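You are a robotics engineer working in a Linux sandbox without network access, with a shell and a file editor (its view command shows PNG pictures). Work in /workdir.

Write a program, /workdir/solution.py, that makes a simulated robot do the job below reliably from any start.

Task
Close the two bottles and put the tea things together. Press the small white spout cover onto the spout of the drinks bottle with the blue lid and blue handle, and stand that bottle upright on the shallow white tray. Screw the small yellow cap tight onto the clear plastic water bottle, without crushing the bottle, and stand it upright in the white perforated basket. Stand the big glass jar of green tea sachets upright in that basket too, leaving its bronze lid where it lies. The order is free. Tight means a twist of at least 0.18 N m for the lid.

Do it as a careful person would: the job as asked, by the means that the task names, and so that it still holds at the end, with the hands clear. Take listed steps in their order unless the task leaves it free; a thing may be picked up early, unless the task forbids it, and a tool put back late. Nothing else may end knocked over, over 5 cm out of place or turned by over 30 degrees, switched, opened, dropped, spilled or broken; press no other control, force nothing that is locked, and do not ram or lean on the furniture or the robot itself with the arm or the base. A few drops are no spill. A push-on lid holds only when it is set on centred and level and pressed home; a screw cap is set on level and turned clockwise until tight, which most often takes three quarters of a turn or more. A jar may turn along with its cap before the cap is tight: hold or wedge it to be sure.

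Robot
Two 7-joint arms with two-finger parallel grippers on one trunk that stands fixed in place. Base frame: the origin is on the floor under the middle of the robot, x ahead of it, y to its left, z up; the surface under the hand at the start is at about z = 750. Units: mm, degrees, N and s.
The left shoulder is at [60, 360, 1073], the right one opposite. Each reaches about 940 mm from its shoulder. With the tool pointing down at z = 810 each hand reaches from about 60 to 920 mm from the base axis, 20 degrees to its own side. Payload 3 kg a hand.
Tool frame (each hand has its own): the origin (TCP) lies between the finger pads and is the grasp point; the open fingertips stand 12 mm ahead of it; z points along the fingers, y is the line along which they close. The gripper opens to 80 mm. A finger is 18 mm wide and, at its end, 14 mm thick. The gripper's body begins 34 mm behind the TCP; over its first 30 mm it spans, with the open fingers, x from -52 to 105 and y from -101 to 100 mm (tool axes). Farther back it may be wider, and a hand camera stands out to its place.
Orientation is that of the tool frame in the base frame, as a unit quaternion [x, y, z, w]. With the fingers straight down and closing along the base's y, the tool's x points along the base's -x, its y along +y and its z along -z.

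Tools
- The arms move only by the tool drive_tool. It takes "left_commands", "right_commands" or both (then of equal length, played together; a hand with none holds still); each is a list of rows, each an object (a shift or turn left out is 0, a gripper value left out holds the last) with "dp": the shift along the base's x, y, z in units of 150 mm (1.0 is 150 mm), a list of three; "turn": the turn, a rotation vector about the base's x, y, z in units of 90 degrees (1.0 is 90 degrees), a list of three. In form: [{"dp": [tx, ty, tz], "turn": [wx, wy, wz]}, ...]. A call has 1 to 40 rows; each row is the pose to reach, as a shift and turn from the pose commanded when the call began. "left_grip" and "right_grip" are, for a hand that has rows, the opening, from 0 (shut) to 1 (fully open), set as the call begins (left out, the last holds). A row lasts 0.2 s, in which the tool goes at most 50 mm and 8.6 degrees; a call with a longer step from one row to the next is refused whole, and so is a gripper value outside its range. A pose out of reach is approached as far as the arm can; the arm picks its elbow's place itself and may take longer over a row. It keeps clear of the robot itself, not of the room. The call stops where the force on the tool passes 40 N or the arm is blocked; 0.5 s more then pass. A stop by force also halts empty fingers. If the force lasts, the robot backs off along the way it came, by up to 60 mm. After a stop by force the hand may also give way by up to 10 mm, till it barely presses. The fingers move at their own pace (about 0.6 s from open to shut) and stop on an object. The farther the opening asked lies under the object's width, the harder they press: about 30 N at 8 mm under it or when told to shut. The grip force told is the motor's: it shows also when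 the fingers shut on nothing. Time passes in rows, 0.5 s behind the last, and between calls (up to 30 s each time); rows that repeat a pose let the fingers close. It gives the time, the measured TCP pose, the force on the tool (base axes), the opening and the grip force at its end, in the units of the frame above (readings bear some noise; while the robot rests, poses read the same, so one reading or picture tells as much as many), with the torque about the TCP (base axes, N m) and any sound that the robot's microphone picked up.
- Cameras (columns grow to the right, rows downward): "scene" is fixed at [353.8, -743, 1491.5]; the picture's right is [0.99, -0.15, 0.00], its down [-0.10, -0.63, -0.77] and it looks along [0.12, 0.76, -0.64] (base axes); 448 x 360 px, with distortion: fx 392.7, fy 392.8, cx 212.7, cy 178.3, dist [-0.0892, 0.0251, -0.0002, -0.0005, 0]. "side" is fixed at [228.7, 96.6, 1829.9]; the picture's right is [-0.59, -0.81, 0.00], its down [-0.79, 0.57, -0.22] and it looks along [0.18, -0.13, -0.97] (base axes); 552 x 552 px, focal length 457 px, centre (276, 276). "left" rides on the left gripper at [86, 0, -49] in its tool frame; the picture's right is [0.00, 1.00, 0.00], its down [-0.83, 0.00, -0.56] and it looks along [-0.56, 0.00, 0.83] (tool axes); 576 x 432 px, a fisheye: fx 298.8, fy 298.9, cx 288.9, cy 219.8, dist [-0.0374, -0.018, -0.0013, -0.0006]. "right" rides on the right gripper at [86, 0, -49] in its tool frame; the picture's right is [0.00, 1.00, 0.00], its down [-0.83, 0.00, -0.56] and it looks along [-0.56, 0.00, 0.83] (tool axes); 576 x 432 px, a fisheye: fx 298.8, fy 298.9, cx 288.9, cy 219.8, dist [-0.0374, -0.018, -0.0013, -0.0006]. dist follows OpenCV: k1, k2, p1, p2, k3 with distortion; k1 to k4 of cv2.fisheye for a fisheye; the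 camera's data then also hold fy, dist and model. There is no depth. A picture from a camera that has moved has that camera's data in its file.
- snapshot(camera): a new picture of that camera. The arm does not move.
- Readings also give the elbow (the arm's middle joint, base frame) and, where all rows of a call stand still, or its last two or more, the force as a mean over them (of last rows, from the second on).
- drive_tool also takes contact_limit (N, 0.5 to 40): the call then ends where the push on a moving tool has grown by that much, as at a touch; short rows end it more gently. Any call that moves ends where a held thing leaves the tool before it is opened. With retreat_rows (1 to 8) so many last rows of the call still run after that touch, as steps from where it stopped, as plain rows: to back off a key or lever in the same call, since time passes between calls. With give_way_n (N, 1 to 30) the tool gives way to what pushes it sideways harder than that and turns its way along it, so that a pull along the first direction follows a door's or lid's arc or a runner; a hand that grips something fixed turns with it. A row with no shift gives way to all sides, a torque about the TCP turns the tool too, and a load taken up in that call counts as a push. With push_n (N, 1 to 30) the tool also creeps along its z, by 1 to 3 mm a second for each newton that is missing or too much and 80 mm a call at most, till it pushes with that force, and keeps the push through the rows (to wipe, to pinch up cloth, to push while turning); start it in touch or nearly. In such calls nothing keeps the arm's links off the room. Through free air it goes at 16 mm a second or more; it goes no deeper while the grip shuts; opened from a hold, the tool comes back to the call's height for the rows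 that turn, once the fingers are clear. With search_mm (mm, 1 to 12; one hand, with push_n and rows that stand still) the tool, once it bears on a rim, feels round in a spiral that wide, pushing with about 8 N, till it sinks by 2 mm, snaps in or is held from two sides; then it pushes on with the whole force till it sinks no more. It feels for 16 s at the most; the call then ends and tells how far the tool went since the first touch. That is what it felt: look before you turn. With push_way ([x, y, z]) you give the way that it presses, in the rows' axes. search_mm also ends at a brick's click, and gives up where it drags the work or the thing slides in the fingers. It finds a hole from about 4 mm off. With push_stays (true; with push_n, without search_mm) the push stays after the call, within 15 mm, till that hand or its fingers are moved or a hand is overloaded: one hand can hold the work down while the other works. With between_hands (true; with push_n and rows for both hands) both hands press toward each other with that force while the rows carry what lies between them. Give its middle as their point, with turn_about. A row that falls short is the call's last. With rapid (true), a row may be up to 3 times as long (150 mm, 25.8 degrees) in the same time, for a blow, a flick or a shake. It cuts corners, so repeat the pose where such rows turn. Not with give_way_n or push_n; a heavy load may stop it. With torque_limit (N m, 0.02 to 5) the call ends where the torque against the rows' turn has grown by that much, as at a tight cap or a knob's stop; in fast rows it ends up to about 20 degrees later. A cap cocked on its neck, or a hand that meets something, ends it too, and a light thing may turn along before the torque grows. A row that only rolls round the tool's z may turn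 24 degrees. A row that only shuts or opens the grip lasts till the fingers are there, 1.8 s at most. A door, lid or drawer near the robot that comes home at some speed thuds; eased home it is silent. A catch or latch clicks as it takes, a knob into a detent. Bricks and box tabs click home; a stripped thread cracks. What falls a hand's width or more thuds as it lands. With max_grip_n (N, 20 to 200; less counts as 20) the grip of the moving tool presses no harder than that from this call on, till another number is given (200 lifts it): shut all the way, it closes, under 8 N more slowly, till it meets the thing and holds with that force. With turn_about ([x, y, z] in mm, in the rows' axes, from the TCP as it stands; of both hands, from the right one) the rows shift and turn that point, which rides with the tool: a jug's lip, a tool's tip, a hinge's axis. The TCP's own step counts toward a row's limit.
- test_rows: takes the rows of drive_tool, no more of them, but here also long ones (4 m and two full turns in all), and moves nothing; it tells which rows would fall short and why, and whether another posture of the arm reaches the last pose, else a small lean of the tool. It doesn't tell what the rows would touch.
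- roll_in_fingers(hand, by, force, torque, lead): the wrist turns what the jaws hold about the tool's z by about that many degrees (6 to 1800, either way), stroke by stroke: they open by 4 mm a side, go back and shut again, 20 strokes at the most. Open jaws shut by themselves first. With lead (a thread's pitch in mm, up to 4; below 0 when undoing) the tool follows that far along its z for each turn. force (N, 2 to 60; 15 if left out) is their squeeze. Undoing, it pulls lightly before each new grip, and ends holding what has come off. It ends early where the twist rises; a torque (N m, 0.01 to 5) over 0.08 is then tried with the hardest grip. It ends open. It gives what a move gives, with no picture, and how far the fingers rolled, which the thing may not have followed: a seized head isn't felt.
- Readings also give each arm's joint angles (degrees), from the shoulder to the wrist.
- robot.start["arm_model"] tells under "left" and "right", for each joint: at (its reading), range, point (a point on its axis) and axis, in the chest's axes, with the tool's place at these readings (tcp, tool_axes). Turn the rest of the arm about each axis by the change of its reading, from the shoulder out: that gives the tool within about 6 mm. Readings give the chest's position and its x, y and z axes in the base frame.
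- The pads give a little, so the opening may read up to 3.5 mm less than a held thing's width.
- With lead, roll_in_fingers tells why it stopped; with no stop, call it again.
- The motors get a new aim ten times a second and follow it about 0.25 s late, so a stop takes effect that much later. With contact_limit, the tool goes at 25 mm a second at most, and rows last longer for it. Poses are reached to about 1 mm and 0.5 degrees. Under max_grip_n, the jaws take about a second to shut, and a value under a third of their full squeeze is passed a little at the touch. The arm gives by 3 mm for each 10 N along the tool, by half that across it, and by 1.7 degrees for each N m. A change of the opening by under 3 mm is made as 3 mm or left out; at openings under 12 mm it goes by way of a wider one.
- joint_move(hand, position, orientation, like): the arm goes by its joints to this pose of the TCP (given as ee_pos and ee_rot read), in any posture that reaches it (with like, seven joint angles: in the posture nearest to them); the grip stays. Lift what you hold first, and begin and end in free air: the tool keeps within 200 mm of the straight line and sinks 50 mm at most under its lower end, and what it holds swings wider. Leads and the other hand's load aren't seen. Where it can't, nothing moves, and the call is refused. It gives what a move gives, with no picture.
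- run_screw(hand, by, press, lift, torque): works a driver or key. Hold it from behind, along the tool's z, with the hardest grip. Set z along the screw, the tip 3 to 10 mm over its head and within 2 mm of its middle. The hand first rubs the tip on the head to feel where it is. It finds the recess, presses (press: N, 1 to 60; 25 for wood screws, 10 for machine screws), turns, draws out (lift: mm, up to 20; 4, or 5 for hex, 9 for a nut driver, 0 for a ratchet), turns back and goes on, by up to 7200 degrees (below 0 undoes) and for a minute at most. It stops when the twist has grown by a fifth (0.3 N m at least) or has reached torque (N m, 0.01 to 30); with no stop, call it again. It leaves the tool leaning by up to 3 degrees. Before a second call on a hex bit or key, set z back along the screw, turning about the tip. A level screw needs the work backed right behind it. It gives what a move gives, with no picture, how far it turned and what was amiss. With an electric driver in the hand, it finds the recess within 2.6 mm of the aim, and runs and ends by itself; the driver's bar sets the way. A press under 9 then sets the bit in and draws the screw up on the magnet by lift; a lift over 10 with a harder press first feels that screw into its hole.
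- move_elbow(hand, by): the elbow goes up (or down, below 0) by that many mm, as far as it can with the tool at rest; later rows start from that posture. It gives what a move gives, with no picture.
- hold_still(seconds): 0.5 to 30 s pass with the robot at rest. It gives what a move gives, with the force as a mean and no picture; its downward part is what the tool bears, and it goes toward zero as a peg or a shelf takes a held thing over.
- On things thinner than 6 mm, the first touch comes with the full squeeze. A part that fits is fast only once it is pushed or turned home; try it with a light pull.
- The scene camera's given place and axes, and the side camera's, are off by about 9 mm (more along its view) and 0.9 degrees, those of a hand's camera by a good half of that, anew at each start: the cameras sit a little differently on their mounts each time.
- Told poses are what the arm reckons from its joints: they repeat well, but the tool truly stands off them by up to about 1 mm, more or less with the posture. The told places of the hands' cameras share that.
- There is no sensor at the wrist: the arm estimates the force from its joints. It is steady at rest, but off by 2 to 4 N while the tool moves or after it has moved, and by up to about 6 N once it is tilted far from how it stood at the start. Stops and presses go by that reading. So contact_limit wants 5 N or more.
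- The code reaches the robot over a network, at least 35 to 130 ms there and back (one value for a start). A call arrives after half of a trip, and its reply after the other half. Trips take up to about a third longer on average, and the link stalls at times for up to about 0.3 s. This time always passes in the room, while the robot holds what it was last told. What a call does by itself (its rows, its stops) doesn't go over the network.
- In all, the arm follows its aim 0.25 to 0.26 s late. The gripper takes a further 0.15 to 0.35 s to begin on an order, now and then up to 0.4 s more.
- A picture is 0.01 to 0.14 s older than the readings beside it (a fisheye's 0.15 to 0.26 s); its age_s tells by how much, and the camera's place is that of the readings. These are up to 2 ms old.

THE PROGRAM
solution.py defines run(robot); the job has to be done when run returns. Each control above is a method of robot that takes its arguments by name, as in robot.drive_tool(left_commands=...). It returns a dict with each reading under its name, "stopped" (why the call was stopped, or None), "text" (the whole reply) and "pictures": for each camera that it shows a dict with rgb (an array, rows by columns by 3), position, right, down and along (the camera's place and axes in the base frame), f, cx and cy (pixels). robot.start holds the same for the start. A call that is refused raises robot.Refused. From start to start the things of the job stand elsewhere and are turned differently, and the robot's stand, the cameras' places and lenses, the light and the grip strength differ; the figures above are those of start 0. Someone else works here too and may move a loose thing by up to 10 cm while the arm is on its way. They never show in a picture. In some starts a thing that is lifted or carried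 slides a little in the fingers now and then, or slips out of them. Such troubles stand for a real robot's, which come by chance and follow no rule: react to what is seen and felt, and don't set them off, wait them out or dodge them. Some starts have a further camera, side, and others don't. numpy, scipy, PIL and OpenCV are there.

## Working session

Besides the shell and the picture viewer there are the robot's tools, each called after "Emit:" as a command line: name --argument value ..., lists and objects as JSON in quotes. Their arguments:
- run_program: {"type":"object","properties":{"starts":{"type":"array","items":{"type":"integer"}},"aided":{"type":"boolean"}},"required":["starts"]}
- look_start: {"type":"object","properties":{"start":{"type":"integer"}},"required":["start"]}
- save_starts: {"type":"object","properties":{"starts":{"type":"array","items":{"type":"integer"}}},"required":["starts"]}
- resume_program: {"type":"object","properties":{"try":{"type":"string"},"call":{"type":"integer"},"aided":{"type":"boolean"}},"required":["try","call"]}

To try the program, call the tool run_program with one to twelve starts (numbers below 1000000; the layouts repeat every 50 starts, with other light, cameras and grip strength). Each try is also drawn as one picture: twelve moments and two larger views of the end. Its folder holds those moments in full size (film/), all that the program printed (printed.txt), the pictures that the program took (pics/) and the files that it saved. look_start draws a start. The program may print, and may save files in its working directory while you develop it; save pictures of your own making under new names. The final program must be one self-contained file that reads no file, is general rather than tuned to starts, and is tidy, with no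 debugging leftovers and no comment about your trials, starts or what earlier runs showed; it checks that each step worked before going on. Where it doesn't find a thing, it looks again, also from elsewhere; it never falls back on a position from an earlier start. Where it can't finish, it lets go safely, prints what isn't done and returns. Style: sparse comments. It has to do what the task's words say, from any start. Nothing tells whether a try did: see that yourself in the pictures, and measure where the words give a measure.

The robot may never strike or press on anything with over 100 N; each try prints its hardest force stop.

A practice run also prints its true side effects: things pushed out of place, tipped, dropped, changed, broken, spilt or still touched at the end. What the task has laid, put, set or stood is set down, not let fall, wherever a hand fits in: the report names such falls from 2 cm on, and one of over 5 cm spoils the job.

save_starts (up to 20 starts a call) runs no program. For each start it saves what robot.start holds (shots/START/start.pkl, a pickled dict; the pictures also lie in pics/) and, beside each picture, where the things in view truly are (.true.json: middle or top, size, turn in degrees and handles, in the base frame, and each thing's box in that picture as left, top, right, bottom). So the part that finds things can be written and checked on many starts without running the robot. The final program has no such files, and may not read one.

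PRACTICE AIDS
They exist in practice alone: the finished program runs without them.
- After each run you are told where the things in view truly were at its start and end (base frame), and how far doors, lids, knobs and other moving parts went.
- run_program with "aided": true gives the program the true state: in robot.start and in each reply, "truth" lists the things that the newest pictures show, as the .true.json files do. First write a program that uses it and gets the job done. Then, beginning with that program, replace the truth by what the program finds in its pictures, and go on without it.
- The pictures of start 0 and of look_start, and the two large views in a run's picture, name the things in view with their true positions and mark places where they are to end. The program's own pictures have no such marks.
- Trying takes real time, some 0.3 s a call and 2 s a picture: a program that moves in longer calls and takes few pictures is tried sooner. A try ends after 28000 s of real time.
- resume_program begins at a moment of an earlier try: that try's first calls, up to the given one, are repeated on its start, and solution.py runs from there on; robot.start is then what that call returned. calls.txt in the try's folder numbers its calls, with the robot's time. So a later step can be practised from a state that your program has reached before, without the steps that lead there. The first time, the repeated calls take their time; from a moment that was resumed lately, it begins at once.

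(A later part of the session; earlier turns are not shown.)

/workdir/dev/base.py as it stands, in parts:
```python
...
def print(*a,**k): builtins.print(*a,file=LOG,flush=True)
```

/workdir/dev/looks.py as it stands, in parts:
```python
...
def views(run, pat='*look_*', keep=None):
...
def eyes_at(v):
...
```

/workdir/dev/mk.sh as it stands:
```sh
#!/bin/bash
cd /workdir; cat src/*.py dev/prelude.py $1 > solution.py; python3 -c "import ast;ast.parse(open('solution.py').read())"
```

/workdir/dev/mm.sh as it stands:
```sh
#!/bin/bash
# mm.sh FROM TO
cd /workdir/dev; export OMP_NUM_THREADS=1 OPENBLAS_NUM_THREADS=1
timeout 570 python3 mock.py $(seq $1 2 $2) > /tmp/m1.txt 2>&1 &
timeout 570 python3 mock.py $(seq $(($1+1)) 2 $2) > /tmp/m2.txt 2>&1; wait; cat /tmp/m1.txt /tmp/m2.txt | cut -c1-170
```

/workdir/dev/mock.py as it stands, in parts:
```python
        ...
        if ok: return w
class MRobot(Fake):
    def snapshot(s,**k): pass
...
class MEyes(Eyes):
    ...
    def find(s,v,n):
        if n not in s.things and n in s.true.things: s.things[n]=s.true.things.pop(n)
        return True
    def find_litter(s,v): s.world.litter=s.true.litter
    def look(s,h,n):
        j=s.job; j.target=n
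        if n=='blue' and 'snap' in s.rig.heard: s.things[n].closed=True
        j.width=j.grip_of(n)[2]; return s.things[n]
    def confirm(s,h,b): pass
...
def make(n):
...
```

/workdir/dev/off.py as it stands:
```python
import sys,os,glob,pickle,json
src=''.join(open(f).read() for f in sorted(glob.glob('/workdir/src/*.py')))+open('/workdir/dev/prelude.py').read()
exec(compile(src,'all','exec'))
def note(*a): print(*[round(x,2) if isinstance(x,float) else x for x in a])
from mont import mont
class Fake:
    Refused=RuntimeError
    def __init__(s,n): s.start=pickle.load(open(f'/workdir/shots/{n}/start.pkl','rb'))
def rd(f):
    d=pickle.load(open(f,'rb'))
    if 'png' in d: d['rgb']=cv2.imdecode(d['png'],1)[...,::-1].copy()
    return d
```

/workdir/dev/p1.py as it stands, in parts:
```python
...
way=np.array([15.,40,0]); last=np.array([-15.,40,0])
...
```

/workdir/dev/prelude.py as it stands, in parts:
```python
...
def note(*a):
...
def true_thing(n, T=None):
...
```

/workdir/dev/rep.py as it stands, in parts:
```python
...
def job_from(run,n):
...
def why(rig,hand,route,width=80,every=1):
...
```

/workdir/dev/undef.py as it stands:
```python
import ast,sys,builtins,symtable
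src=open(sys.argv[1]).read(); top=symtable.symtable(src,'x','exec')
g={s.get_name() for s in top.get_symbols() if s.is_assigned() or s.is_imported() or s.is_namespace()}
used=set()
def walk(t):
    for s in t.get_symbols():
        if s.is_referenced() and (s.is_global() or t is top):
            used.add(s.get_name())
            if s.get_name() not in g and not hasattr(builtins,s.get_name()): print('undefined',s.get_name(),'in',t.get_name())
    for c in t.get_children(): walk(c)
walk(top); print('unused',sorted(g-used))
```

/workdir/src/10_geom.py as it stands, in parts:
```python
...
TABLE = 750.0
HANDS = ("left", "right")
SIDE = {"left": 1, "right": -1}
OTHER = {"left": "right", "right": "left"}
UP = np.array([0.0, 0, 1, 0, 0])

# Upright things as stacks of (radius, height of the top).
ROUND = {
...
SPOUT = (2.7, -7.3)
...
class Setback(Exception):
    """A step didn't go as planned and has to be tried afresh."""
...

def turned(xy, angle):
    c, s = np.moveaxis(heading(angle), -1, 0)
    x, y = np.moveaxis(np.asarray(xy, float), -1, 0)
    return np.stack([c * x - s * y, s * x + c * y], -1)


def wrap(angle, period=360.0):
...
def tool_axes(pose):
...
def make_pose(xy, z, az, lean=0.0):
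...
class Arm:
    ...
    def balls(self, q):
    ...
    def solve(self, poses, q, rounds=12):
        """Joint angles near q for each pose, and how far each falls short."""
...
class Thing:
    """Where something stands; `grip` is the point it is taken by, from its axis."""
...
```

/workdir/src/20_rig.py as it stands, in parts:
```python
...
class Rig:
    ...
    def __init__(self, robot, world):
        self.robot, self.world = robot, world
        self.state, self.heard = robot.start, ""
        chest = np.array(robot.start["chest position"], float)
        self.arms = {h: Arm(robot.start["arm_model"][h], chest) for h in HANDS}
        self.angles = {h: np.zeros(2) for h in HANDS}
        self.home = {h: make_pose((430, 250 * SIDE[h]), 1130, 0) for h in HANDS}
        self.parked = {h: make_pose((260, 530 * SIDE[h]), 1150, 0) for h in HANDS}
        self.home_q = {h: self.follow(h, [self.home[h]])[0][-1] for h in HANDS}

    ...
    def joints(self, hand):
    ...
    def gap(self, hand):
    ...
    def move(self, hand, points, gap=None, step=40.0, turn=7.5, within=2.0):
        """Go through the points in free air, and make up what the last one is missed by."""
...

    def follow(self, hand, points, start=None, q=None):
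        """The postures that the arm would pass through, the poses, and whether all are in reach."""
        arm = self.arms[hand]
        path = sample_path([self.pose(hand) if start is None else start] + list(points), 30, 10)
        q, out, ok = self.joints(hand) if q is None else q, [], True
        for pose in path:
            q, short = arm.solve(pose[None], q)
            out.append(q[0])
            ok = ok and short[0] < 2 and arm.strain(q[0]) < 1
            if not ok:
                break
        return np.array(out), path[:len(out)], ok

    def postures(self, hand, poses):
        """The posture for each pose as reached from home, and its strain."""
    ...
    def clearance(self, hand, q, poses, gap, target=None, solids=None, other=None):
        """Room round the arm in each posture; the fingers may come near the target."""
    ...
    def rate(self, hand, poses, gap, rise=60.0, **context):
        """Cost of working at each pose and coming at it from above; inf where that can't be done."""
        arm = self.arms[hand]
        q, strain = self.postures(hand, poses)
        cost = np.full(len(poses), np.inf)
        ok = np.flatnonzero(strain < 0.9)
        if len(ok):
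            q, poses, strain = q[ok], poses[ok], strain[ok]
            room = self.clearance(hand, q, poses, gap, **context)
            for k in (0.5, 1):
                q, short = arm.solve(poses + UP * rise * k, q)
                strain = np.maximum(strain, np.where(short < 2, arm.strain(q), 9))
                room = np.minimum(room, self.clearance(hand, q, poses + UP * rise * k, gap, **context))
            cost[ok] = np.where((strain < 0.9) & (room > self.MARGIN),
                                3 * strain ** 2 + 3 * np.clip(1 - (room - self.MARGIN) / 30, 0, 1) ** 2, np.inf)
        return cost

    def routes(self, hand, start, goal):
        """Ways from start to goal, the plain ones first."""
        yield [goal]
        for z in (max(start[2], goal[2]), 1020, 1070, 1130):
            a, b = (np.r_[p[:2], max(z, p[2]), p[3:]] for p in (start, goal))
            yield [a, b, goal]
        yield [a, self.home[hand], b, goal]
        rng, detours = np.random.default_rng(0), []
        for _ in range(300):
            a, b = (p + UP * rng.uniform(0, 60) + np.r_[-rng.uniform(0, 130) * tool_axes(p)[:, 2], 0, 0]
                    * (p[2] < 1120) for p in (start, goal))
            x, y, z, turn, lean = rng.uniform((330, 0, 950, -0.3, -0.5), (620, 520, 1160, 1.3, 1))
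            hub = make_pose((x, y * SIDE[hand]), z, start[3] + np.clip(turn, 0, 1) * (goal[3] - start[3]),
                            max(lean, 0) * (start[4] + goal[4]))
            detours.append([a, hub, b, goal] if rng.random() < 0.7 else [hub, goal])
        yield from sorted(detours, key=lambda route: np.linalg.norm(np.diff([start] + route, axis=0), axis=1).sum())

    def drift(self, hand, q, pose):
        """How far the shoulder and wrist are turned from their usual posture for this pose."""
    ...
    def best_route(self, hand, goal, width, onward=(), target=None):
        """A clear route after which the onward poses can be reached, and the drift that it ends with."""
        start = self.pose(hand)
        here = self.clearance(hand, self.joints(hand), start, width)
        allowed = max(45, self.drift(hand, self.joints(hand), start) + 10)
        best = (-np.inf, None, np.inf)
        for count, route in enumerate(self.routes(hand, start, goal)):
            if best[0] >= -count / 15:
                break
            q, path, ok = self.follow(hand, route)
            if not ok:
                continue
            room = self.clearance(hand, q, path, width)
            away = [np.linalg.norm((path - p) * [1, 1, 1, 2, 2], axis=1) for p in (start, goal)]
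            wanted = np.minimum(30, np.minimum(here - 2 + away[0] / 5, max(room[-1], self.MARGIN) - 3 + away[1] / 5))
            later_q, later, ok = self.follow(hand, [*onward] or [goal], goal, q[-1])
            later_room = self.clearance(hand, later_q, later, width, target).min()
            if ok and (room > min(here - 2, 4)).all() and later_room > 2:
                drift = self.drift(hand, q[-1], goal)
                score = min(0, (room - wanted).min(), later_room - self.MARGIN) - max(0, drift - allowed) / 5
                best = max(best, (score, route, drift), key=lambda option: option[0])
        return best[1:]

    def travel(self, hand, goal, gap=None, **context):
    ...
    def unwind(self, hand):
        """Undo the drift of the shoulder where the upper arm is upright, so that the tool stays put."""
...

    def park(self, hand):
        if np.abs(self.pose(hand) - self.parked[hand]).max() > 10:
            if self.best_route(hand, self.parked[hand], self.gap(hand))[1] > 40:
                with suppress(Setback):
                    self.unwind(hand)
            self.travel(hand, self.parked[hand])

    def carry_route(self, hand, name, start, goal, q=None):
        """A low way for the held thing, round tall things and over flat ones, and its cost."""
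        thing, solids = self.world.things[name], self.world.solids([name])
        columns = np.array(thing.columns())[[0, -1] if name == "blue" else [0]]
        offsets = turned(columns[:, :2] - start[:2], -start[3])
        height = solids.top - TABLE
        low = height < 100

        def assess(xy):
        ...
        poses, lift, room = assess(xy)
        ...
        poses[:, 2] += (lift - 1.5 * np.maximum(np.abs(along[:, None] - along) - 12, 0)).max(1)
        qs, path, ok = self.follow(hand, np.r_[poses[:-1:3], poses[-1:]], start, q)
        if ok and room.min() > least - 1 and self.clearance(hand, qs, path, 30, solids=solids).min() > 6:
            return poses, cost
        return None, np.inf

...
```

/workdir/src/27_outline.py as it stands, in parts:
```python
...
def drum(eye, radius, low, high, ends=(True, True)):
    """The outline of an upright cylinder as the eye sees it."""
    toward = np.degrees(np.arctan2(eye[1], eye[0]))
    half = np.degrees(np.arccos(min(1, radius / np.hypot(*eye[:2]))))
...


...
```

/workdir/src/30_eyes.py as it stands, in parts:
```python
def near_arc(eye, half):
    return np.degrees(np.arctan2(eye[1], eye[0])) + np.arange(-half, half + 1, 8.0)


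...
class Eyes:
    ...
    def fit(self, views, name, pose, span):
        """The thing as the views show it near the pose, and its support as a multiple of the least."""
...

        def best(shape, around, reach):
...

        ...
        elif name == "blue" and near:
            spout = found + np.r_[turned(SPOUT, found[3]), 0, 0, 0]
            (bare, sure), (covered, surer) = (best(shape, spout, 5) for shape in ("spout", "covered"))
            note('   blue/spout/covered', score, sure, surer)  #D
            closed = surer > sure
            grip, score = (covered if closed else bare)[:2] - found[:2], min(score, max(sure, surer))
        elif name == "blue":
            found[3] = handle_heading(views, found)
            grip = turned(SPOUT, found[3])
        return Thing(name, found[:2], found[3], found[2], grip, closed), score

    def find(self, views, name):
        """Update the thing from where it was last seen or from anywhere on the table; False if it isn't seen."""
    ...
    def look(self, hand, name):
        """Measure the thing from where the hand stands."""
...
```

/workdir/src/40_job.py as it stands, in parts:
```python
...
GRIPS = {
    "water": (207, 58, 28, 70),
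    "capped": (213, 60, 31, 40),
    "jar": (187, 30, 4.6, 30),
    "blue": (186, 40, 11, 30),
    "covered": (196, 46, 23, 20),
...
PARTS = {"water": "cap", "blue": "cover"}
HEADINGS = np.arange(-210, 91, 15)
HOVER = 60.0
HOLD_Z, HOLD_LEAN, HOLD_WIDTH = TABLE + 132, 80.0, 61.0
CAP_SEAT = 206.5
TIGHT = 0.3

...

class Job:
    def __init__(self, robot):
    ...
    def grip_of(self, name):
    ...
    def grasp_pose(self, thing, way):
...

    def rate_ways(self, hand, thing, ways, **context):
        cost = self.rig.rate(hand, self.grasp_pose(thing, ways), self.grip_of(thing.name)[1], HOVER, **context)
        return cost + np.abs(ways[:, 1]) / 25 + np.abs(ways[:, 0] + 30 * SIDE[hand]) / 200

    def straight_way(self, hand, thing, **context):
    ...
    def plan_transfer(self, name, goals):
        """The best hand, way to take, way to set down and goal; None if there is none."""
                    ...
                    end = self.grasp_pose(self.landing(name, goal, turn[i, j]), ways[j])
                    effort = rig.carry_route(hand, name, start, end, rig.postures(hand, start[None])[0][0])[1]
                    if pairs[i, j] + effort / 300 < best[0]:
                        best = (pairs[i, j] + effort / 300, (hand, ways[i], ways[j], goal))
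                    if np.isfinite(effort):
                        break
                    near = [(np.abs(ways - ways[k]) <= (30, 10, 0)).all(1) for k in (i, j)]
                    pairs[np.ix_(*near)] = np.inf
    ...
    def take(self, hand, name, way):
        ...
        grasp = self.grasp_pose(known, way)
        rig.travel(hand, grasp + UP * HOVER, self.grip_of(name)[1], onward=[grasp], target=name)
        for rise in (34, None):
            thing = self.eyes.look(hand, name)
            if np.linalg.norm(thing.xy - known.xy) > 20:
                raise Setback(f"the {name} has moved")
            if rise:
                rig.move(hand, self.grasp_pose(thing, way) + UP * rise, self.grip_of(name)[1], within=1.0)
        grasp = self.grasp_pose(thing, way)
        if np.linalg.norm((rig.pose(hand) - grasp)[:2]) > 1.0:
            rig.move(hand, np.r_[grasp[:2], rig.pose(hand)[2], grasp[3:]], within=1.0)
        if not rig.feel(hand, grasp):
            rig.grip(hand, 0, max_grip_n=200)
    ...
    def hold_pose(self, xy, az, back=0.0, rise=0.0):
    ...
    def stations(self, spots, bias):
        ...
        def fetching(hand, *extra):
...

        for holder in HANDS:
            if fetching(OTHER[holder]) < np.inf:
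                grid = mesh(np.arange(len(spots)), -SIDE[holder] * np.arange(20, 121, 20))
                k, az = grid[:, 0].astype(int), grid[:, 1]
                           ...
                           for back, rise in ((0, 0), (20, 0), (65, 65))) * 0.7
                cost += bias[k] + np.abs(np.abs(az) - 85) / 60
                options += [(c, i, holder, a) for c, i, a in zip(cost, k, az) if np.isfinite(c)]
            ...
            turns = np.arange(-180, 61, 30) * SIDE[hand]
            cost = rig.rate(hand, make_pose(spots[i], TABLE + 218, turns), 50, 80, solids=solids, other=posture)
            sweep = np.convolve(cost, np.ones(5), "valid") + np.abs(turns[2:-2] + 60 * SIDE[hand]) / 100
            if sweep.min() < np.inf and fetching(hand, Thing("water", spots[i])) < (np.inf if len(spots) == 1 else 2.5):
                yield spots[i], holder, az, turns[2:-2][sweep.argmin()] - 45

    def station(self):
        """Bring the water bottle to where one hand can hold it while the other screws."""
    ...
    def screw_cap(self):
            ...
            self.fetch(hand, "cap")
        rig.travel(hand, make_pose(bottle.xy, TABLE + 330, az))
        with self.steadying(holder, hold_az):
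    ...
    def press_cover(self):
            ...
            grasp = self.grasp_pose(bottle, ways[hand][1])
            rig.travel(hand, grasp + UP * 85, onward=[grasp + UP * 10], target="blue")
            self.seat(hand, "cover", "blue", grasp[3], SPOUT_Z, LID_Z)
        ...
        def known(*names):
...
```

```bash
cd /workdir; python3 - <<'EOF'
import re
def sub(f,a,b,n=1):
    s=open(f).read(); assert s.count(a)>=1,(f,a); open(f,'w').write(s.replace(a,b,n))
R='src/20_rig.py'; J='src/40_job.py'; E='src/30_eyes.py'
sub(R,'''        self.state, self.heard = robot.start, ""
''','''        self.state, self.heard, self.tried = robot.start, "", []
''')
sub(R,'''    def follow(self, hand, points, start=None, q=None):''','''    def follow(self, hand, points, start=None, q=None, limit=1.0):''')
sub(R,'''arm.strain(q[0]) < 1
''','''arm.strain(q[0]) < limit
''')
sub(R,'''        """Cost of working at each pose and coming at it from above; inf where that can't be done."""
        arm = self.arms[hand]
        q, strain = self.postures(hand, poses)
        cost = np.full(len(poses), np.inf)
        ok = np.flatnonzero(strain < 0.9)
        if len(ok):
            q, poses, strain = q[ok], poses[ok], strain[ok]
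            room = self.clearance(hand, q, poses, gap, **context)
            for k in (0.5, 1):
                q, short = arm.solve(poses + UP * rise * k, q)
                strain = np.maximum(strain, np.where(short < 2, arm.strain(q), 9))
                room = np.minimum(room, self.clearance(hand, q, poses + UP * rise * k, gap, **context))
            cost[ok] = np.where((strain < 0.9) & (room > self.MARGIN),
                                3 * strain ** 2 + 3 * np.clip(1 - (room - self.MARGIN) / 30, 0, 1) ** 2, np.inf)
        return cost
''','''        """Cost of working at each pose and coming at it from above; inf where that can't be done."""
        arm, above = self.arms[hand], poses + UP * np.reshape(rise, (-1, 1))
        q, strain = self.postures(hand, poses)
        cost = np.zeros(len(poses))
        for used, pose in self.tried:
            cost += 1.5 * (used == hand) * (np.abs(poses - pose) < (20, 20, 20, 25, 15)).all(1)
        ok = strain < 0.9
        if ok.any():
            q, poses, above, strain = q[ok], poses[ok], above[ok], strain[ok]
            room = self.clearance(hand, q, poses, gap, **context)
            for higher in ((poses + above) / 2, above):
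                q, short = arm.solve(higher, q)
                strain = np.maximum(strain, np.where(short < 2, arm.strain(q), 9))
                room = np.minimum(room, self.clearance(hand, q, higher, gap, **context))
            cost[ok] += np.where((strain < 0.9) & (room > self.MARGIN),
                                 3 * strain ** 2 + 3 * np.clip(1 - (room - self.MARGIN) / 30, 0, 1) ** 2, np.inf)
        return np.where(ok, cost, np.inf)
''')
sub(R,'''            q, path, ok = self.follow(hand, route)
            if not ok:
                continue
''','''            q, path, ok = self.follow(hand, route, limit=np.inf)
            if not ok:
                continue
''')
sub(R,'''            later_q, later, ok = self.follow(hand, [*onward] or [goal], goal, q[-1])
''','''            later_q, later, ok = self.follow(hand, [*onward] or [goal], goal, q[-1], 1.1)
''')
sub(R,'''                score = min(0, (room - wanted).min(), later_room - self.MARGIN) - max(0, drift - allowed) / 5
''','''                strain = self.arms[hand].strain(np.r_[q, later_q]).max()
                score = min(0, (room - wanted).min(), later_room - self.MARGIN) - max(0, drift - allowed) / 5
                score -= 20 * (strain > 1) * strain
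''')
sub(R,'''        qs, path, ok = self.follow(hand, np.r_[poses[:-1:3], poses[-1:]], start, q)
        if ok and room.min() > least - 1 and self.clearance(hand, qs, path, 30, solids=solids).min() > 6:
            return poses, cost
''','''        qs, path, ok = self.follow(hand, [*poses[:-1:3], goal, goal + UP * HOVER], start, q, limit)
        if ok and room.min() > least - 1 and self.clearance(hand, qs, path, 30, solids=solids).min() > 6:
            return poses, cost + 15 * max(0, self.drift(hand, qs[-1], path[-1]) - 30)
''')
sub(R,'def carry_route(self, hand, name, start, goal, q=None):','def carry_route(self, hand, name, start, goal, q=None, limit=1.1):')
sub(J,'HOVER = 60.0\n','')
sub('src/10_geom.py','UP = np.array([0.0, 0, 1, 0, 0])\n','UP = np.array([0.0, 0, 1, 0, 0])\nHOVER = 60.0\n')
sub(J,'''effort = rig.carry_route(hand, name, start, end, rig.postures(hand, start[None])[0][0])[1]''','''effort = rig.carry_route(hand, name, start, end, rig.postures(hand, start[None])[0][0], 0.95)[1]''')
sub(J,'''                    if np.isfinite(effort):
                        break
''','''                    if effort < 3000 and False:
                        break
''') if False else None
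sub(J,'''    def rate_ways(self, hand, thing, ways, **context):
        cost = self.rig.rate(hand, self.grasp_pose(thing, ways), self.grip_of(thing.name)[1], HOVER, **context)
''','''    def rate_ways(self, hand, thing, ways, **context):
        poses = self.grasp_pose(thing, ways)
        cost = self.rig.rate(hand, poses, self.grip_of(thing.name)[1], look_height(poses), **context)
''')
sub(J,'''class Job:''','''def look_height(pose):
    """How far over a grasp the hand stops to look; leaning forward lowers its camera."""
    return HOVER + np.clip(pose[..., 4], 0, 30)


class Job:''')
sub(J,'''        rig.travel(hand, grasp + UP * HOVER, self.grip_of(name)[1], onward=[grasp], target=name)
        for rise in (34, None):
            thing = self.eyes.look(hand, name)
            if np.linalg.norm(thing.xy - known.xy) > 20:
                raise Setback(f"the {name} has moved")
            if rise:
                rig.move(hand, self.grasp_pose(thing, way) + UP * rise, self.grip_of(name)[1], within=1.0)
        grasp = self.grasp_pose(thing, way)
        if np.linalg.norm((rig.pose(hand) - grasp)[:2]) > 1.0:
            rig.move(hand, np.r_[grasp[:2], rig.pose(hand)[2], grasp[3:]], within=1.0)
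''','''        rig.tried.append((hand, grasp))
        rig.travel(hand, grasp + UP * look_height(grasp), self.grip_of(name)[1], onward=[grasp], target=name)
        for _ in range(2 if name in PARTS.values() and way[1] <= 10 else 1):
            thing = self.eyes.look(hand, name)
            if np.linalg.norm(thing.xy - known.xy) > 20:
                raise Setback(f"the {name} has moved")
            grasp = self.grasp_pose(thing, way)
            if np.linalg.norm((rig.pose(hand) - grasp - UP * 34)[:3]) > 1.0:
                rig.move(hand, grasp + UP * 34, self.grip_of(name)[1], within=1.0)
''')
sub(J,'''make_pose(spots[i], TABLE + 218, turns), 50, 80, solids=solids, other=posture)
            sweep = np.convolve(cost, np.ones(5), "valid") + np.abs(turns[2:-2] + 60 * SIDE[hand]) / 100
''','''make_pose(spots[i], TABLE + 218, turns), 50, 80, solids=solids, other=posture)
            sweep = np.convolve(cost, np.ones(5), "valid") + np.abs(turns[2:-2] + 60 * SIDE[hand]) / 100
            sweep += rig.rate(hand, make_pose(spots[i], WATCH_Z, turns[2:-2] - 45), 50, 5, solids=solids, other=posture)
''')
sub(J,'rig.travel(hand, make_pose(bottle.xy, TABLE + 330, az))','rig.tried += [(holder, self.hold_pose(bottle.xy, hold_az)), (hand, make_pose(bottle.xy, WATCH_Z, az))]\n        rig.travel(hand, make_pose(bottle.xy, WATCH_Z, az))')
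sub(J,'CAP_SEAT = 206.5\n','CAP_SEAT, WATCH_Z = 206.5, TABLE + 330\n')
sub(J,'''            rig.travel(hand, grasp + UP * 85, onward''','''            rig.tried.append((hand, grasp))
            rig.travel(hand, grasp + UP * 85, onward''')
sub(E,'''            spout = found + np.r_[turned(SPOUT, found[3]), 0, 0, 0]
            (bare, sure), (covered, surer) = (best(shape, spout, 5) for shape in ("spout", "covered"))
''','''            (bare, sure), (covered, surer) = (best(shape, found, 11) for shape in ("spout", "covered"))
''')
sub(E,'''min(score, max(sure, surer))
        elif name == "blue":
''','''min(score, max(sure, surer))
            askew = wrap(bearing(grip) - bearing(SPOUT) - found[3])
            found[3] += askew * (abs(askew) > 35)
        elif name == "blue" and name in self.things and np.linalg.norm(found[:2] - self.things[name].xy) < 10:
            found[3], grip = self.things[name].yaw, self.things[name].grip
        elif name == "blue":
''')
sub('src/10_geom.py','''def turned(xy, angle):''','''def bearing(xy):
    return np.degrees(np.arctan2(xy[1], xy[0]))


def turned(xy, angle):''')
sub(E,'np.degrees(np.arctan2(eye[1], eye[0])) + np.arange','bearing(eye) + np.arange')
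sub('src/27_outline.py','toward = np.degrees(np.arctan2(eye[1], eye[0]))','toward = bearing(eye)')
EOF
cd dev; python3 p1.py 2>&1 | head -8; cat > l3.py <<'EOF'
from looks import *
import off
off.note=lambda *a:None
from collections import defaultdict
R=defaultdict(list)
for run in sorted(glob.glob('/workdir/runs/02*_start*')) if len(sys.argv)<3 else sorted(glob.glob(f'/workdir/runs/{sys.argv[2]}_start*')):
    for v in views(run,'*look_'+sys.argv[1]):
        e=eyes_at(v); n=v.tag[5:]; u=true_thing(n,v.T)
        t,s=e.fit([v],n,e.things[n].pose(),12)
        print(run[-7:],v.n,'lean %3.0f rise %3.0f gap %2.0f'%(v.pose[4],v.pose[2]-u.foot-GRIPS[n][0],v.gap),'score %.2f'%s,t.xy+t.grip-u.xy-u.grip,'%.0f'%wrap(t.yaw-u.yaw) if n=='blue' else '',t.closed*'closed')
EOF
python3 l3.py blue
```

```text
[942.4 230.4 990.9  15.1  40.1] [ 11.1  58.5  -2.6  52.5 -25.3  34.6  42.1]
there is no clear way for the left hand
[ 598.  320. 1017.  -15.   40.] [  33.3    6.7  -44.3  127.2 -115.5  -22.3   99.9]
[[ 598  320 1047  -15   40   41    5  -50  121 -131  -25  117   78  112]] False
[[ 598  320 1047  -15   40   41    5  -50  121 -131  -25  117   78  112]] False
[579.7 149.2 828.4  29.9   0. ] [ 260.2  530.  1150.     0.     0.1]
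[[ 580  149  858   30    0   29   48   21   81  -19   54   24   59    0]
 [ 580  149  888   30    0   28   46   22   81  -18   57   24   65    0]Traceback (most recent call last):
  File "/workdir/dev/l3.py", line 10, in <module>
    print(run[-7:],v.n,'lean %3.0f rise %3.0f gap %2.0f'%(v.pose[4],v.pose[2]-u.foot-GRIPS[n][0],v.gap),'score %.2f'%s,t.xy+t.grip-u.xy-u.grip,'%.0f'%wrap(t.yaw-u.yaw) if n=='blue' else '',t.closed*'closed')
                                                                                                                                                                                             ~~~~~~~~^~~~~~~~~
TypeError: can't multiply sequence by non-int of type 'numpy.bool'
```

```bash
cd /workdir/dev; sed -i "s/t.closed\*'closed'/bool(t.closed)*'closed'/" l3.py; python3 l3.py blue; cat > p2.py <<'EOF'
from rep import *
job=job_from('020_start10',35); rig=job.rig; arm=rig.arms['left']
print(np.degrees(arm.low),np.degrees(arm.high))
rig.state.update({'left_joint angles':[33.3,6.7,-44.3,127.2,-115.5,-22.3,99.9],'left_ee_pos':[598,320,1017]})
p=np.array([598,320,1017,-15,40.]); rig.state['left_ee_rot']=Rotation.from_matrix(tool_axes(p)).as_quat(); rig.state['left_finger_gap']=58
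job.things['water'].xy=np.array([598.,320])
t=time.time(); r=rig.best_route('left',rig.parked['left'],58); print(r,time.time()-t)
if r[0] is not None: why(rig,'left',r[0],58)
EOF
python3 p2.py
```

```text
start11 140 lean   0 rise  60 gap 40 score 2.81 [ 0.73 -0.91] 0 
start11 143 lean  -0 rise  34 gap 40 score 2.73 [-0.08 -0.92] 0 
start11 179 lean   0 rise  82 gap 23 score 2.66 [ 0.08 -1.  ] 0 
start11 181 lean   0 rise  46 gap 23 score 1.61 [-0.5  -2.32] 0 
start11 189 lean   0 rise  69 gap 46 score 2.56 [-0.35 -1.65] 0 closed
start12 165 lean  30 rise  60 gap 40 score 1.20 [-0.4  -0.41] -1 
start12 167 lean  30 rise  34 gap 40 score 0.44 [-1.32 -0.95] -1 
start12 189 lean  30 rise  60 gap 40 score 1.13 [-2.72  1.77] -1 
start12 191 lean  30 rise  34 gap 40 score 0.32 [-2.18  1.16] -1 
start12 216 lean  30 rise  60 gap 40 score 1.14 [-1.45  0.43] -1 
start12 218 lean  30 rise  35 gap 40 score 0.42 [-2.5   0.82] -1 
start12 240 lean  30 rise  60 gap 40 score 1.23 [-3.23  2.07] -1 
start12 242 lean  30 rise  34 gap 40 score 0.51 [-3.73  1.8 ] -1 
start12 267 lean  30 rise  60 gap 40 score 1.25 [-2.46  1.34] -1 
start12 269 lean  30 rise  34 gap 40 score 0.29 [-5.13  3.88] -1 
start13 192 lean  30 rise  60 gap 40 score 1.65 [-0.44  0.02] -2 
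start13 195 lean  30 rise  34 gap 40 score 0.79 [-2.01  1.25] -2 
start13 220 lean  30 rise  60 gap 40 score 1.50 [-0.6   0.26] -2 
start13 222 lean  30 rise  34 gap 40 score 0.62 [-2.85  2.34] -2 
start13 244 lean  30 rise  60 gap 40 score 1.47 [-1.55  1.38] -2 
start13 246 lean  30 rise  35 gap 40 score 0.75 [-2.38  1.37] -2 
start13 268 lean  30 rise  60 gap 40 score 1.47 [-3.34  2.74] -2 
start13 270 lean  30 rise  35 gap 40 score 0.66 [-2.95  2.4 ] -2 
start13 295 lean  30 rise  60 gap 40 score 1.61 [-0.55  0.62] -2 
start13 298 lean  30 rise  35 gap 40 score 0.85 [-1.51  0.69] -2 
start14 181 lean   0 rise  60 gap 40 score 2.78 [ 1.07 -0.51] 2 
start14 184 lean   0 rise  33 gap 40 score 2.77 [ 1.73 -0.18] 2 
start14 222 lean   0 rise  82 gap 23 score 2.79 [0.74 1.64] -1 
start14 224 lean   0 rise  46 gap 23 score 1.98 [-0.09  1.79] -1 
start14 232 lean   0 rise  68 gap 46 score 2.59 [0.1  2.28] -1 closed
start15 186 lean   0 rise  60 gap 40 score 2.76 [-0.68 -0.43] 0 
start15 188 lean  -0 rise  34 gap 40 score 2.63 [-0.94 -0.17] 0 
start15 229 lean  -0 rise  82 gap 23 score 2.68 [-0.81 -0.33] -2 
start15 231 lean   1 rise  46 gap 23 score 2.05 [-1.46  0.05] -1 
start15 242 lean   0 rise  68 gap 46 score 2.48 [-1.5  -0.14] 1 closed
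start16 155 lean   0 rise  60 gap 40 score 2.70 [-0.84 -1.13] 2 
start16 157 lean  -0 rise  34 gap 40 score 2.32 [ 0.16 -0.91] 2 
start16 199 lean   0 rise  82 gap 23 score 2.47 [-0.25 -0.31] -5 
start16 231 lean   0 rise  82 gap 23 score 2.42 [-0.54 -0.4 ] -6 
start16 266 lean   0 rise  82 gap 23 score 2.40 [-0.51 -0.69] -6 
start16 304 lean  -0 rise  82 gap 23 score 2.50 [-0.65 -0.62] -7 
start16 306 lean  -0 rise  46 gap 23 score 2.20 [ 0.01 -0.6 ] -7 
start16 314 lean   0 rise  69 gap 46 score 1.36 [0.38 0.31] -7 closed
_start9 172 lean   0 rise  60 gap 40 score 2.71 [-3.18 -1.34] 1 
_start9 174 lean   0 rise  34 gap 40 score 2.62 [-3.02 -0.86] 1 
_start9 224 lean  -0 rise  82 gap 23 score 2.65 [-1.12 -0.92] 4 
_start9 226 lean   0 rise  45 gap 23 score 2.22 [-2.76 -0.12] 4 
_start9 235 lean   0 rise  68 gap 46 score 1.49 [-1.45 -0.37] 5 closed
[-164.  -99. -164.    6. -164.  -33. -209.] [164.  99. 164. 174. 164. 179. 119.]
(None, inf) 1.2715282440185547
```

```bash
cd /workdir; python3 - <<'EOF'
def sub(f,a,b,n=1):
    s=open(f).read(); assert s.count(a)>=1,(f,a); open(f,'w').write(s.replace(a,b,n))
R='src/20_rig.py'
sub(R,'''    def park(self, hand):
        if np.abs(self.pose(hand) - self.parked[hand]).max() > 10:
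            if self.best_route(hand, self.parked[hand], self.gap(hand))[1] > 40:
                with suppress(Setback):
                    self.unwind(hand)
            self.travel(hand, self.parked[hand])
''','''    def sidestep(self, hand):
        """Make a short clear move toward an easier posture."""
        start, width, options = self.pose(hand), self.gap(hand), []
        least = min(self.clearance(hand, self.joints(hand), start, width) - 2, self.MARGIN)
        for shift in self.rng.uniform((-130, -130, 0, -40, -30), (130, 130, 90, 40, 30), (150, 5)):
            q, path, ok = self.follow(hand, [start + shift], limit=np.inf)
            room = self.clearance(hand, q, path, width)
            if ok and room.min() > least:
                unease = 60 * self.arms[hand].strain(q[-1]) + self.drift(hand, q[-1], path[-1]) + abs(path[-1, 4])
                options.append((unease - min(room[-1], 60), path[-1]))
        if options:
            self.move(hand, min(options, key=lambda option: option[0])[1])

    def park(self, hand):
        if np.abs(self.pose(hand) - self.parked[hand]).max() < 10:
            return
        for _ in range(4):
            route, drift = self.best_route(hand, self.parked[hand], self.gap(hand))
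            if route is not None:
                break
            note('SIDESTEP', hand, self.pose(hand))  #D
            self.sidestep(hand)
        if drift > 40:
            with suppress(Setback):
                self.unwind(hand)
        self.travel(hand, self.parked[hand])
''')
sub(R,'''        self.state, self.heard, self.tried = robot.start, "", []
''','''        self.state, self.heard, self.tried = robot.start, "", []
        self.rng = np.random.default_rng(0)
''')
sub(R,'''        rng, detours = np.random.default_rng(0), []
''','''        rng, detours = self.rng, []
''')
EOF
cd dev; cat >> p2.py <<'EOF'
mv=rig.move
def m(h,r,*a,**k): why(rig,h,np.atleast_2d(r),58,4); mv(h,r,*a,**k)
rig.move=m
rig.park('left'); print(np.degrees(rig.joints('left')),time.time()-t)
job=job_from('020_start10',30); job.move_thing=lambda n,g:(print([x.xy for x in g],job.plan_transfer(n,g)),sys.exit()); job.station()
EOF
python3 p2.py
```

```text
[-164.  -99. -164.    6. -164.  -33. -209.] [164.  99. 164. 174. 164. 179. 119.]
(None, inf) 1.3155102729797363
[[ 609  346 1020  -11   44   26    5  -40  134  -92  -20   75   46   54]] False
[[ 615  433 1039    0   51   32    2  -51  147  -42  -23   29   86   72]
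 [ 506  463 1073    0   36   30  -38  -51  156  -49   21   19  155   31]
 [ 397  493 1107    0   20   22  -61  -41  157  -38   59    7  259   36]
 [ 287  523 1141    0    4   14  -69  -34  152  -31   90   -1  294    9]] True
[ 12.5 -70.6 -32.4 149.9 -30.6  96.4  -3.1] 3.517911911010742Traceback (most recent call last):
  File "/workdir/dev/p2.py", line 13, in <module>
    job=job_from('020_start10',30); job.move_thing=lambda n,g:(print([x.xy for x in g],job.plan_transfer(n,g)),sys.exit()); job.station()
                                                                                                                            ~~~~~~~~~~~^^
  File "all", line 1367, in station
KeyError: 'water'
```

```bash
cd /workdir/dev; python3 - <<'EOF'
s=open('mock.py').read()
s=s.replace("""s.things[n]=s.true.things.pop(n)
        return True""","""s.things[n]=s.true.things.pop(n)
        if n in s.things: s.things[n].xy=s.things[n].xy+RNG.normal(0,1.5,2)
        return True""")
s=s.replace("j.width=j.grip_of(n)[2]; return s.things[n]","j.width=j.grip_of(n)[2]; s.things[n].xy=s.things[n].xy+RNG.normal(0,0.7,2); return s.things[n]")
s=s.replace("class MRobot","RNG=np.random.default_rng(int(os.environ.get('SEED',0)))\nclass MRobot")
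open('mock.py','w').write(s)
EOF
./mm.sh 0 29
```

```text
0 calls 163 room 13 grip take fetch | drift 64 let_go set_down transfer  20s
2 calls 160 room 16 feel take fetch | drift 55 let_go set_down transfer  17s
4 calls 158 room 14 feel take fetch | drift 54 let_go set_down transfer  17s
6 calls 167 room 11 grip take fetch | drift 47 let_go press_cover run  16s
8 calls 162 room 27 grip take fetch | drift 56 let_go set_down transfer  16s
10 calls 161 room 20 move steadying __exit__ | drift 42 let_go set_down transfer  17s
12 calls 180 room 28 glide carry transfer | drift 128 let_go set_down transfer  19s
14 calls 162 room 16 grip take fetch | drift 36 travel take transfer  16s
16 calls 165 room 16 move steadying __exit__ | drift 41 seat press_cover run  18s
18 calls 159 room 16 glide carry transfer | drift 36 let_go set_down transfer  17s
20 calls 161 room 24 move travel tour | drift 46 set_down transfer move_thing  20s
22 calls 162 room 20 move travel steadying | drift 78 let_go set_down transfer  20s
24 calls 156 room 31 grip take fetch | drift 30 let_go tighten screw_cap  16s
26 calls 160 room 6 move travel tour | drift 35 travel take transfer  26s
28 calls 175 room 19 glide carry transfer | drift 46 let_go tighten screw_cap  17s
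1 calls 158 room 16 grip take fetch | drift 123 let_go set_down transfer  21s
3 calls 161 room 17 feel take fetch | drift 45 let_go tighten screw_cap  21s
5 calls 154 room 23 feel take transfer | drift 48 take transfer move_thing  18s
7 calls 160 room 18 glide carry transfer | drift 43 set_down transfer move_thing  14s
9 calls 179 room 18 feel take transfer | drift 175 let_go set_down transfer  26s
setback (screw the cap tight onto the water bottle): there is no room to work on the water bottle
11 calls 170 room 13 feel take fetch | drift 39 let_go set_down transfer  24s
13 calls 163 room 27 feel take fetch | drift 36 seat press_cover run  14s
15 calls 172 room 21 grip take transfer | drift 57 let_go set_down transfer  14s
17 calls 165 room 12 move steadying __exit__ | drift 81 let_go set_down transfer  19s
19 calls 159 room 6 move travel tour | drift 112 let_go set_down transfer  27s
21 calls 169 room 32 grip take fetch | drift 139 let_go set_down transfer  23s
23 calls 164 room 15 glide carry transfer | drift 120 let_go set_down transfer  19s
25 calls 163 room 11 move steadying __enter__ | drift 48 seat press_cover run  15s
27 calls 161 room 30 feel take fetch | drift 48 set_down transfer move_thing  19s
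29 calls 158 room 8 move travel unwind | drift 40 let_go tighten screw_cap  18s
```

```bash
cd /workdir/dev; cat > p3.py <<'EOF'
from mock import *
for n in map(int,sys.argv[1:]):
    job=make(n); rig=job.rig; sd=job.set_down; print('==',n)
    def s(h,name,end,sd=sd,rig=rig):
        q=rig.joints(h); p=rig.pose(h); u=rig.postures(h,p[None])[0][0]; a=rig.arms[h]
        print(name,h,p.round(),np.degrees(q).round(),np.degrees(u).round(),'elbow',a.balls(q)[4].round(),a.balls(u)[4].round()); sd(h,name,end)
    job.set_down=s; job.run()
EOF
OMP_NUM_THREADS=1 python3 p3.py 1 9 12 > /tmp/a & OMP_NUM_THREADS=1 python3 p3.py 19 21 23 >/tmp/b; wait; cat /tmp/a /tmp/b; OMP_NUM_THREADS=1 python3 mock.py -v 11 | grep -E "STEP|SETB|transfer|station"
```

```text
== 1
water left [423.  95. 976.  15.  30.] [ 28. -13.  11. 153. -47.  30.  94.] [-10. -21.  51. 155. -23.  23.  77.] elbow [  58.  342. 1399.] [   7.  286. 1386.]
jar right [ 371.  -42. 1042.   30.    0.] [-13. -28.  56. 139.  27.  61.  -5.] [ 32. -16.  13. 140.   4.  56.  12.] elbow [ -29. -269. 1374.] [  41. -350. 1399.]
water left [ 379. -190. 1068.  -30.    0.] [  7.  29.  64.  97. -28.  71.  47.] [ 31.  18.  33.  99. -10.  67.  37.] elbow [ 236.  265. 1331.] [ 177.  238. 1352.]
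blue left [466. 285. 982. -30.   0.] [-110.   31.  120.  149.  -34.   53.    6.] [ 12. -16.  -1. 150.  -0.  45. -19.] elbow [  86.  502. 1366.] [  53.  363. 1399.]
== 9
water left [573. 270. 976. -30.  40.] [-86.  18.  88. 153. -16.  -9. -17.] [  72.   -3.  -56.  142.   89.    7. -101.] elbow [ 150.  454. 1373.] [ 134.  351. 1391.]
jar right [ 534. -178. 1042.   45.    0.] [-47. -12.  66. 129.  13.  57. -34.] [ 16.  -5.   5. 129.   1.  56. -24.] elbow [  91. -284. 1389.] [ 110. -338. 1395.]
water right [ 560. -318. 1068.   45.   10.] [-94.  48. 108. 131. -46.  65.  -8.] [ 12. -11.  -9. 134.   6.  50. -45.] elbow [ 124. -584. 1302.] [  80. -368. 1399.]
blue right [513.  62. 982.  30.   0.] [ -5.  27.  53. 108. -25.  58.  29.] [ 22.  19.  22. 109.  -8.  54.  19.] elbow [ 252. -309. 1332.] [ 208. -265. 1348.]
cover left [735.  -5. 794.  60. -20.] [ 8. 67. 28. 60. -7. 59. 84.] [19. 64. 10. 60. 13. 59. 76.] elbow [ 371.  276. 1128.] [ 359.  245. 1138.]
== 12
water left [ 473.  245.  976. -120.  -40.] [ 10. -11.  17. 149. -50.  52. -57.] [ 22. -10.   6. 149. -52.  53. -56.] elbow [  74.  332. 1398.] [  80.  342. 1399.]
jar left [ 403. -204. 1042.  -45.   10.] [ 19.  22.  45. 104. -23.  53.  28.] [ 34.  18.  27. 104. -14.  51.  23.] elbow [ 202.  249. 1345.] [ 176.  235. 1352.]
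water right [ 451. -288. 1068.   45.    0.] [-111.   44.  128.  143.  -35.   71.   -5.] [ 15. -26.  -4. 146.  -2.  60. -33.] elbow [  56. -553. 1337.] [  -2. -382. 1393.]
blue left [537. 413. 982. -45.  30.] [-113.   47.   96.  148.  -42.   29.  -31.] [ 29. -11. -39. 148.  39.  28. -88.] elbow [  47.  598. 1296.] [  87.  405. 1395.]
== 19
water left [423. 295. 976. -30. -10.] [ 18. -18.  -7. 152.  -6.  56. -14.] [ 17. -18.  -6. 152.  -6.  56. -15.] elbow [  44.  375. 1399.] [  43.  374. 1399.]
jar left [ 393. -147. 1042.  -30.    0.] [ 48.  12.   9. 108.  -2.  61.  28.] [ 34.  13.  24. 108.  -6.  61.  31.] elbow [ 146.  244. 1366.] [ 159.  253. 1365.]
water right [ 263. -155. 1068.   30.  -10.] [-79.  63. 133. 153. -33.  89.  51.] [ 27. -43.  15. 155.  12.  78.   3.] elbow [ 170. -600. 1265.] [ -92. -411. 1358.]
blue right [386. 121. 982.  30.   0.] [  9.  17.  49. 117. -16.  53.  37.] [ 28.  13.  29. 118.  -8.  51.  31.] elbow [ 192. -275. 1360.] [ 166. -259. 1365.]
== 21
water left [548. 295. 976. -15.  20.] [  2.  -7.   6. 150.  10.  18. -16.] [ 13.  -7.  -5. 150.   6.  17. -13.] elbow [ 101.  350. 1397.] [ 102.  358. 1397.]
jar right [ 441. -175. 1042.   75.    0.] [-26. -30.  49. 143.  25.  60. -69.] [ 22. -20.   4. 144.   2.  56. -51.] elbow [ -12. -256. 1374.] [  31. -365. 1398.]
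water right [ 452. -295. 1068.   75.   10.] [-118.   46.  129.  147.  -30.   62.  -42.] [ 19. -29. -12. 149.   4.  56. -69.] elbow [  28. -559. 1330.] [ -13. -403. 1389.]
blue right [454.  71. 982.  30.   0.] [  2.  17.  48. 117. -16.  53.  29.] [ 20.  13.  29. 117.  -8.  52.  23.] elbow [ 204. -294. 1359.] [ 181. -274. 1364.]
== 23
water left [523.  -5. 976. -30.  10.] [ 18.  10.  21. 124.  -8.  37.  14.] [ 21.  10.  17. 124.  -7.  37.  14.] elbow [ 176.  292. 1371.] [ 174.  289. 1371.]
jar right [ 474. -358. 1042.   30.    0.] [-115.   42.  121.  143.  -39.   68.    1.] [  4. -21.  -4. 146.  -2.  56. -28.] elbow [  46. -554. 1335.] [  22. -368. 1397.]
water right [ 462. -440. 1068.   30.    0.] [-62. -35.  46. 143.  26.  66. -63.] [  1. -24. -11. 144.  -5.  60. -37.] elbow [  49. -216. 1366.] [   4. -377. 1394.]
blue right [543. 235. 982.  30.   0.] [ 31.  52.  36.  60. -29.  76.  32.] [ 36.  50.  26.  60. -21.  74.  29.] elbow [ 286. -170. 1213.] [ 274. -161. 1221.]
STEP screw the cap tight onto the water bottle
SETBACK there is no room to work on the water bottle File "all", line 1580, in run
STEP screw the cap tight onto the water bottle
transfer water left [-30.   0.   0.] [-30.   0.   0.] [814.8 156.5] [448. 295.]
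station [448. 295.] left -80.0 45
STEP stand the jar in the basket
transfer jar right [30.  0. -1.] [30.  0. -1.] [707.5 -33.9] [ 416.1 -179.6]
STEP stand the water bottle in the basket
transfer water left [-30.   0.   0.] [-30.   0.   0.] [449.3 295.6] [ 314.6 -125.3]
STEP stand the drinks bottle on the tray
transfer blue right [30.  0.  0.] [30.  0.  0.] [ 703.  -180.7] [464.4 139.9]
STEP press the cover onto the spout
11 calls 168 room 13 feel take fetch | drift 39 let_go set_down transfer  23s
```

```bash
cd /workdir; python3 - <<'EOF'
def sub(f,a,b,n=1):
    s=open(f).read(); assert s.count(a)>=1,(f,a); open(f,'w').write(s.replace(a,b,n))
R='src/20_rig.py'; J='src/40_job.py'
sub(R,'cost + 15 * max(0, self.drift(hand, qs[-1], path[-1]) - 30)','cost + 3 * self.drift(hand, qs[-1], path[-1])')
sub(J,'''        for holder in HANDS:
            if fetching(OTHER[holder]) < np.inf:
''','''        unhindered = {hand: fetching(hand) for hand in HANDS}
        for holder in HANDS:
            if unhindered[OTHER[holder]] < np.inf:
''')
sub(J,'cost += bias[k] + np.abs(np.abs(az) - 85) / 60','cost += bias[k] + np.abs(np.abs(az) - 85) / 60 + unhindered[OTHER[holder]] / 2')
sub(J,'''            if sweep.min() < np.inf and fetching(hand, Thing("water", spots[i])) < (np.inf if len(spots) == 1 else 2.5):
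''','''            allowed = np.inf if len(spots) == 1 else max(2.5, unhindered[hand] + 0.5)
            if sweep.min() < np.inf and fetching(hand, Thing("water", spots[i])) < allowed:
''')
EOF
cd dev; SEED=1 ./mm.sh 0 29 | cut -c1-110
```

```text
0 calls 157 room 10 feel take fetch | drift 79 let_go set_down transfer  16s
2 calls 159 room 16 feel take fetch | drift 56 set_down transfer move_thing  18s
4 calls 158 room 12 grip take fetch | drift 53 let_go set_down transfer  18s
6 calls 165 room 10 grip take fetch | drift 127 let_go set_down transfer  20s
8 calls 162 room 29 grip take fetch | drift 56 let_go set_down transfer  15s
10 calls 164 room 19 glide carry transfer | drift 48 seat press_cover run  15s
12 calls 171 room 25 move take transfer | drift 144 let_go set_down transfer  17s
14 calls 162 room 17 feel take fetch | drift 38 travel take transfer  16s
16 calls 161 room 8 feel take fetch | drift 32 travel take transfer  18s
18 calls 159 room 16 glide carry transfer | drift 37 set_down transfer move_thing  16s
20 calls 162 room 24 move travel tour | drift 43 let_go set_down transfer  17s
22 calls 160 room 25 grip take fetch | drift 78 set_down transfer move_thing  20s
24 calls 156 room 27 feel steadying __enter__ | drift 17 seat screw_cap run  18s
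26 calls 163 room 6 move travel tour | drift 56 let_go set_down transfer  28s
28 calls 176 room 18 grip take fetch | drift 121 let_go set_down transfer  17s
1 calls 158 room 16 feel take fetch | drift 46 set_down transfer move_thing  18s
3 calls 164 room 27 grip take fetch | drift 38 screw_cap run <module>  22s
5 calls 152 room 26 feel take transfer | drift 43 take transfer move_thing  19s
7 calls 161 room 20 glide carry transfer | drift 52 let_go set_down transfer  17s
9 calls 178 room 16 feel take transfer | drift 169 let_go set_down transfer  21s
11 calls 156 room 13 feel take fetch | drift 37 travel take transfer  16s
13 calls 166 room 8 grip take fetch | drift 31 travel take transfer  15s
15 calls 171 room 21 feel take transfer | drift 56 let_go set_down transfer  16s
17 calls 163 room 22 feel take fetch | drift 27 seat press_cover run  15s
19 calls 158 room 6 move travel tour | drift 112 let_go set_down transfer  28s
21 calls 167 room 29 feel take fetch | drift 136 let_go set_down transfer  24s
23 calls 166 room 16 glide carry transfer | drift 42 let_go press_cover run  19s
25 calls 162 room 8 move steadying __exit__ | drift 48 let_go press_cover run  15s
27 calls 159 room 28 move steadying __enter__ | drift 50 set_down transfer move_thing  23s
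29 calls 158 room 12 feel take fetch | drift 35 let_go tighten screw_cap  19s
```

```bash
cd /workdir; dev/mk.sh dev/empty.py; python3 dev/undef.py solution.py
```

```text
unused ['_time', 'load_job', 'run']
```

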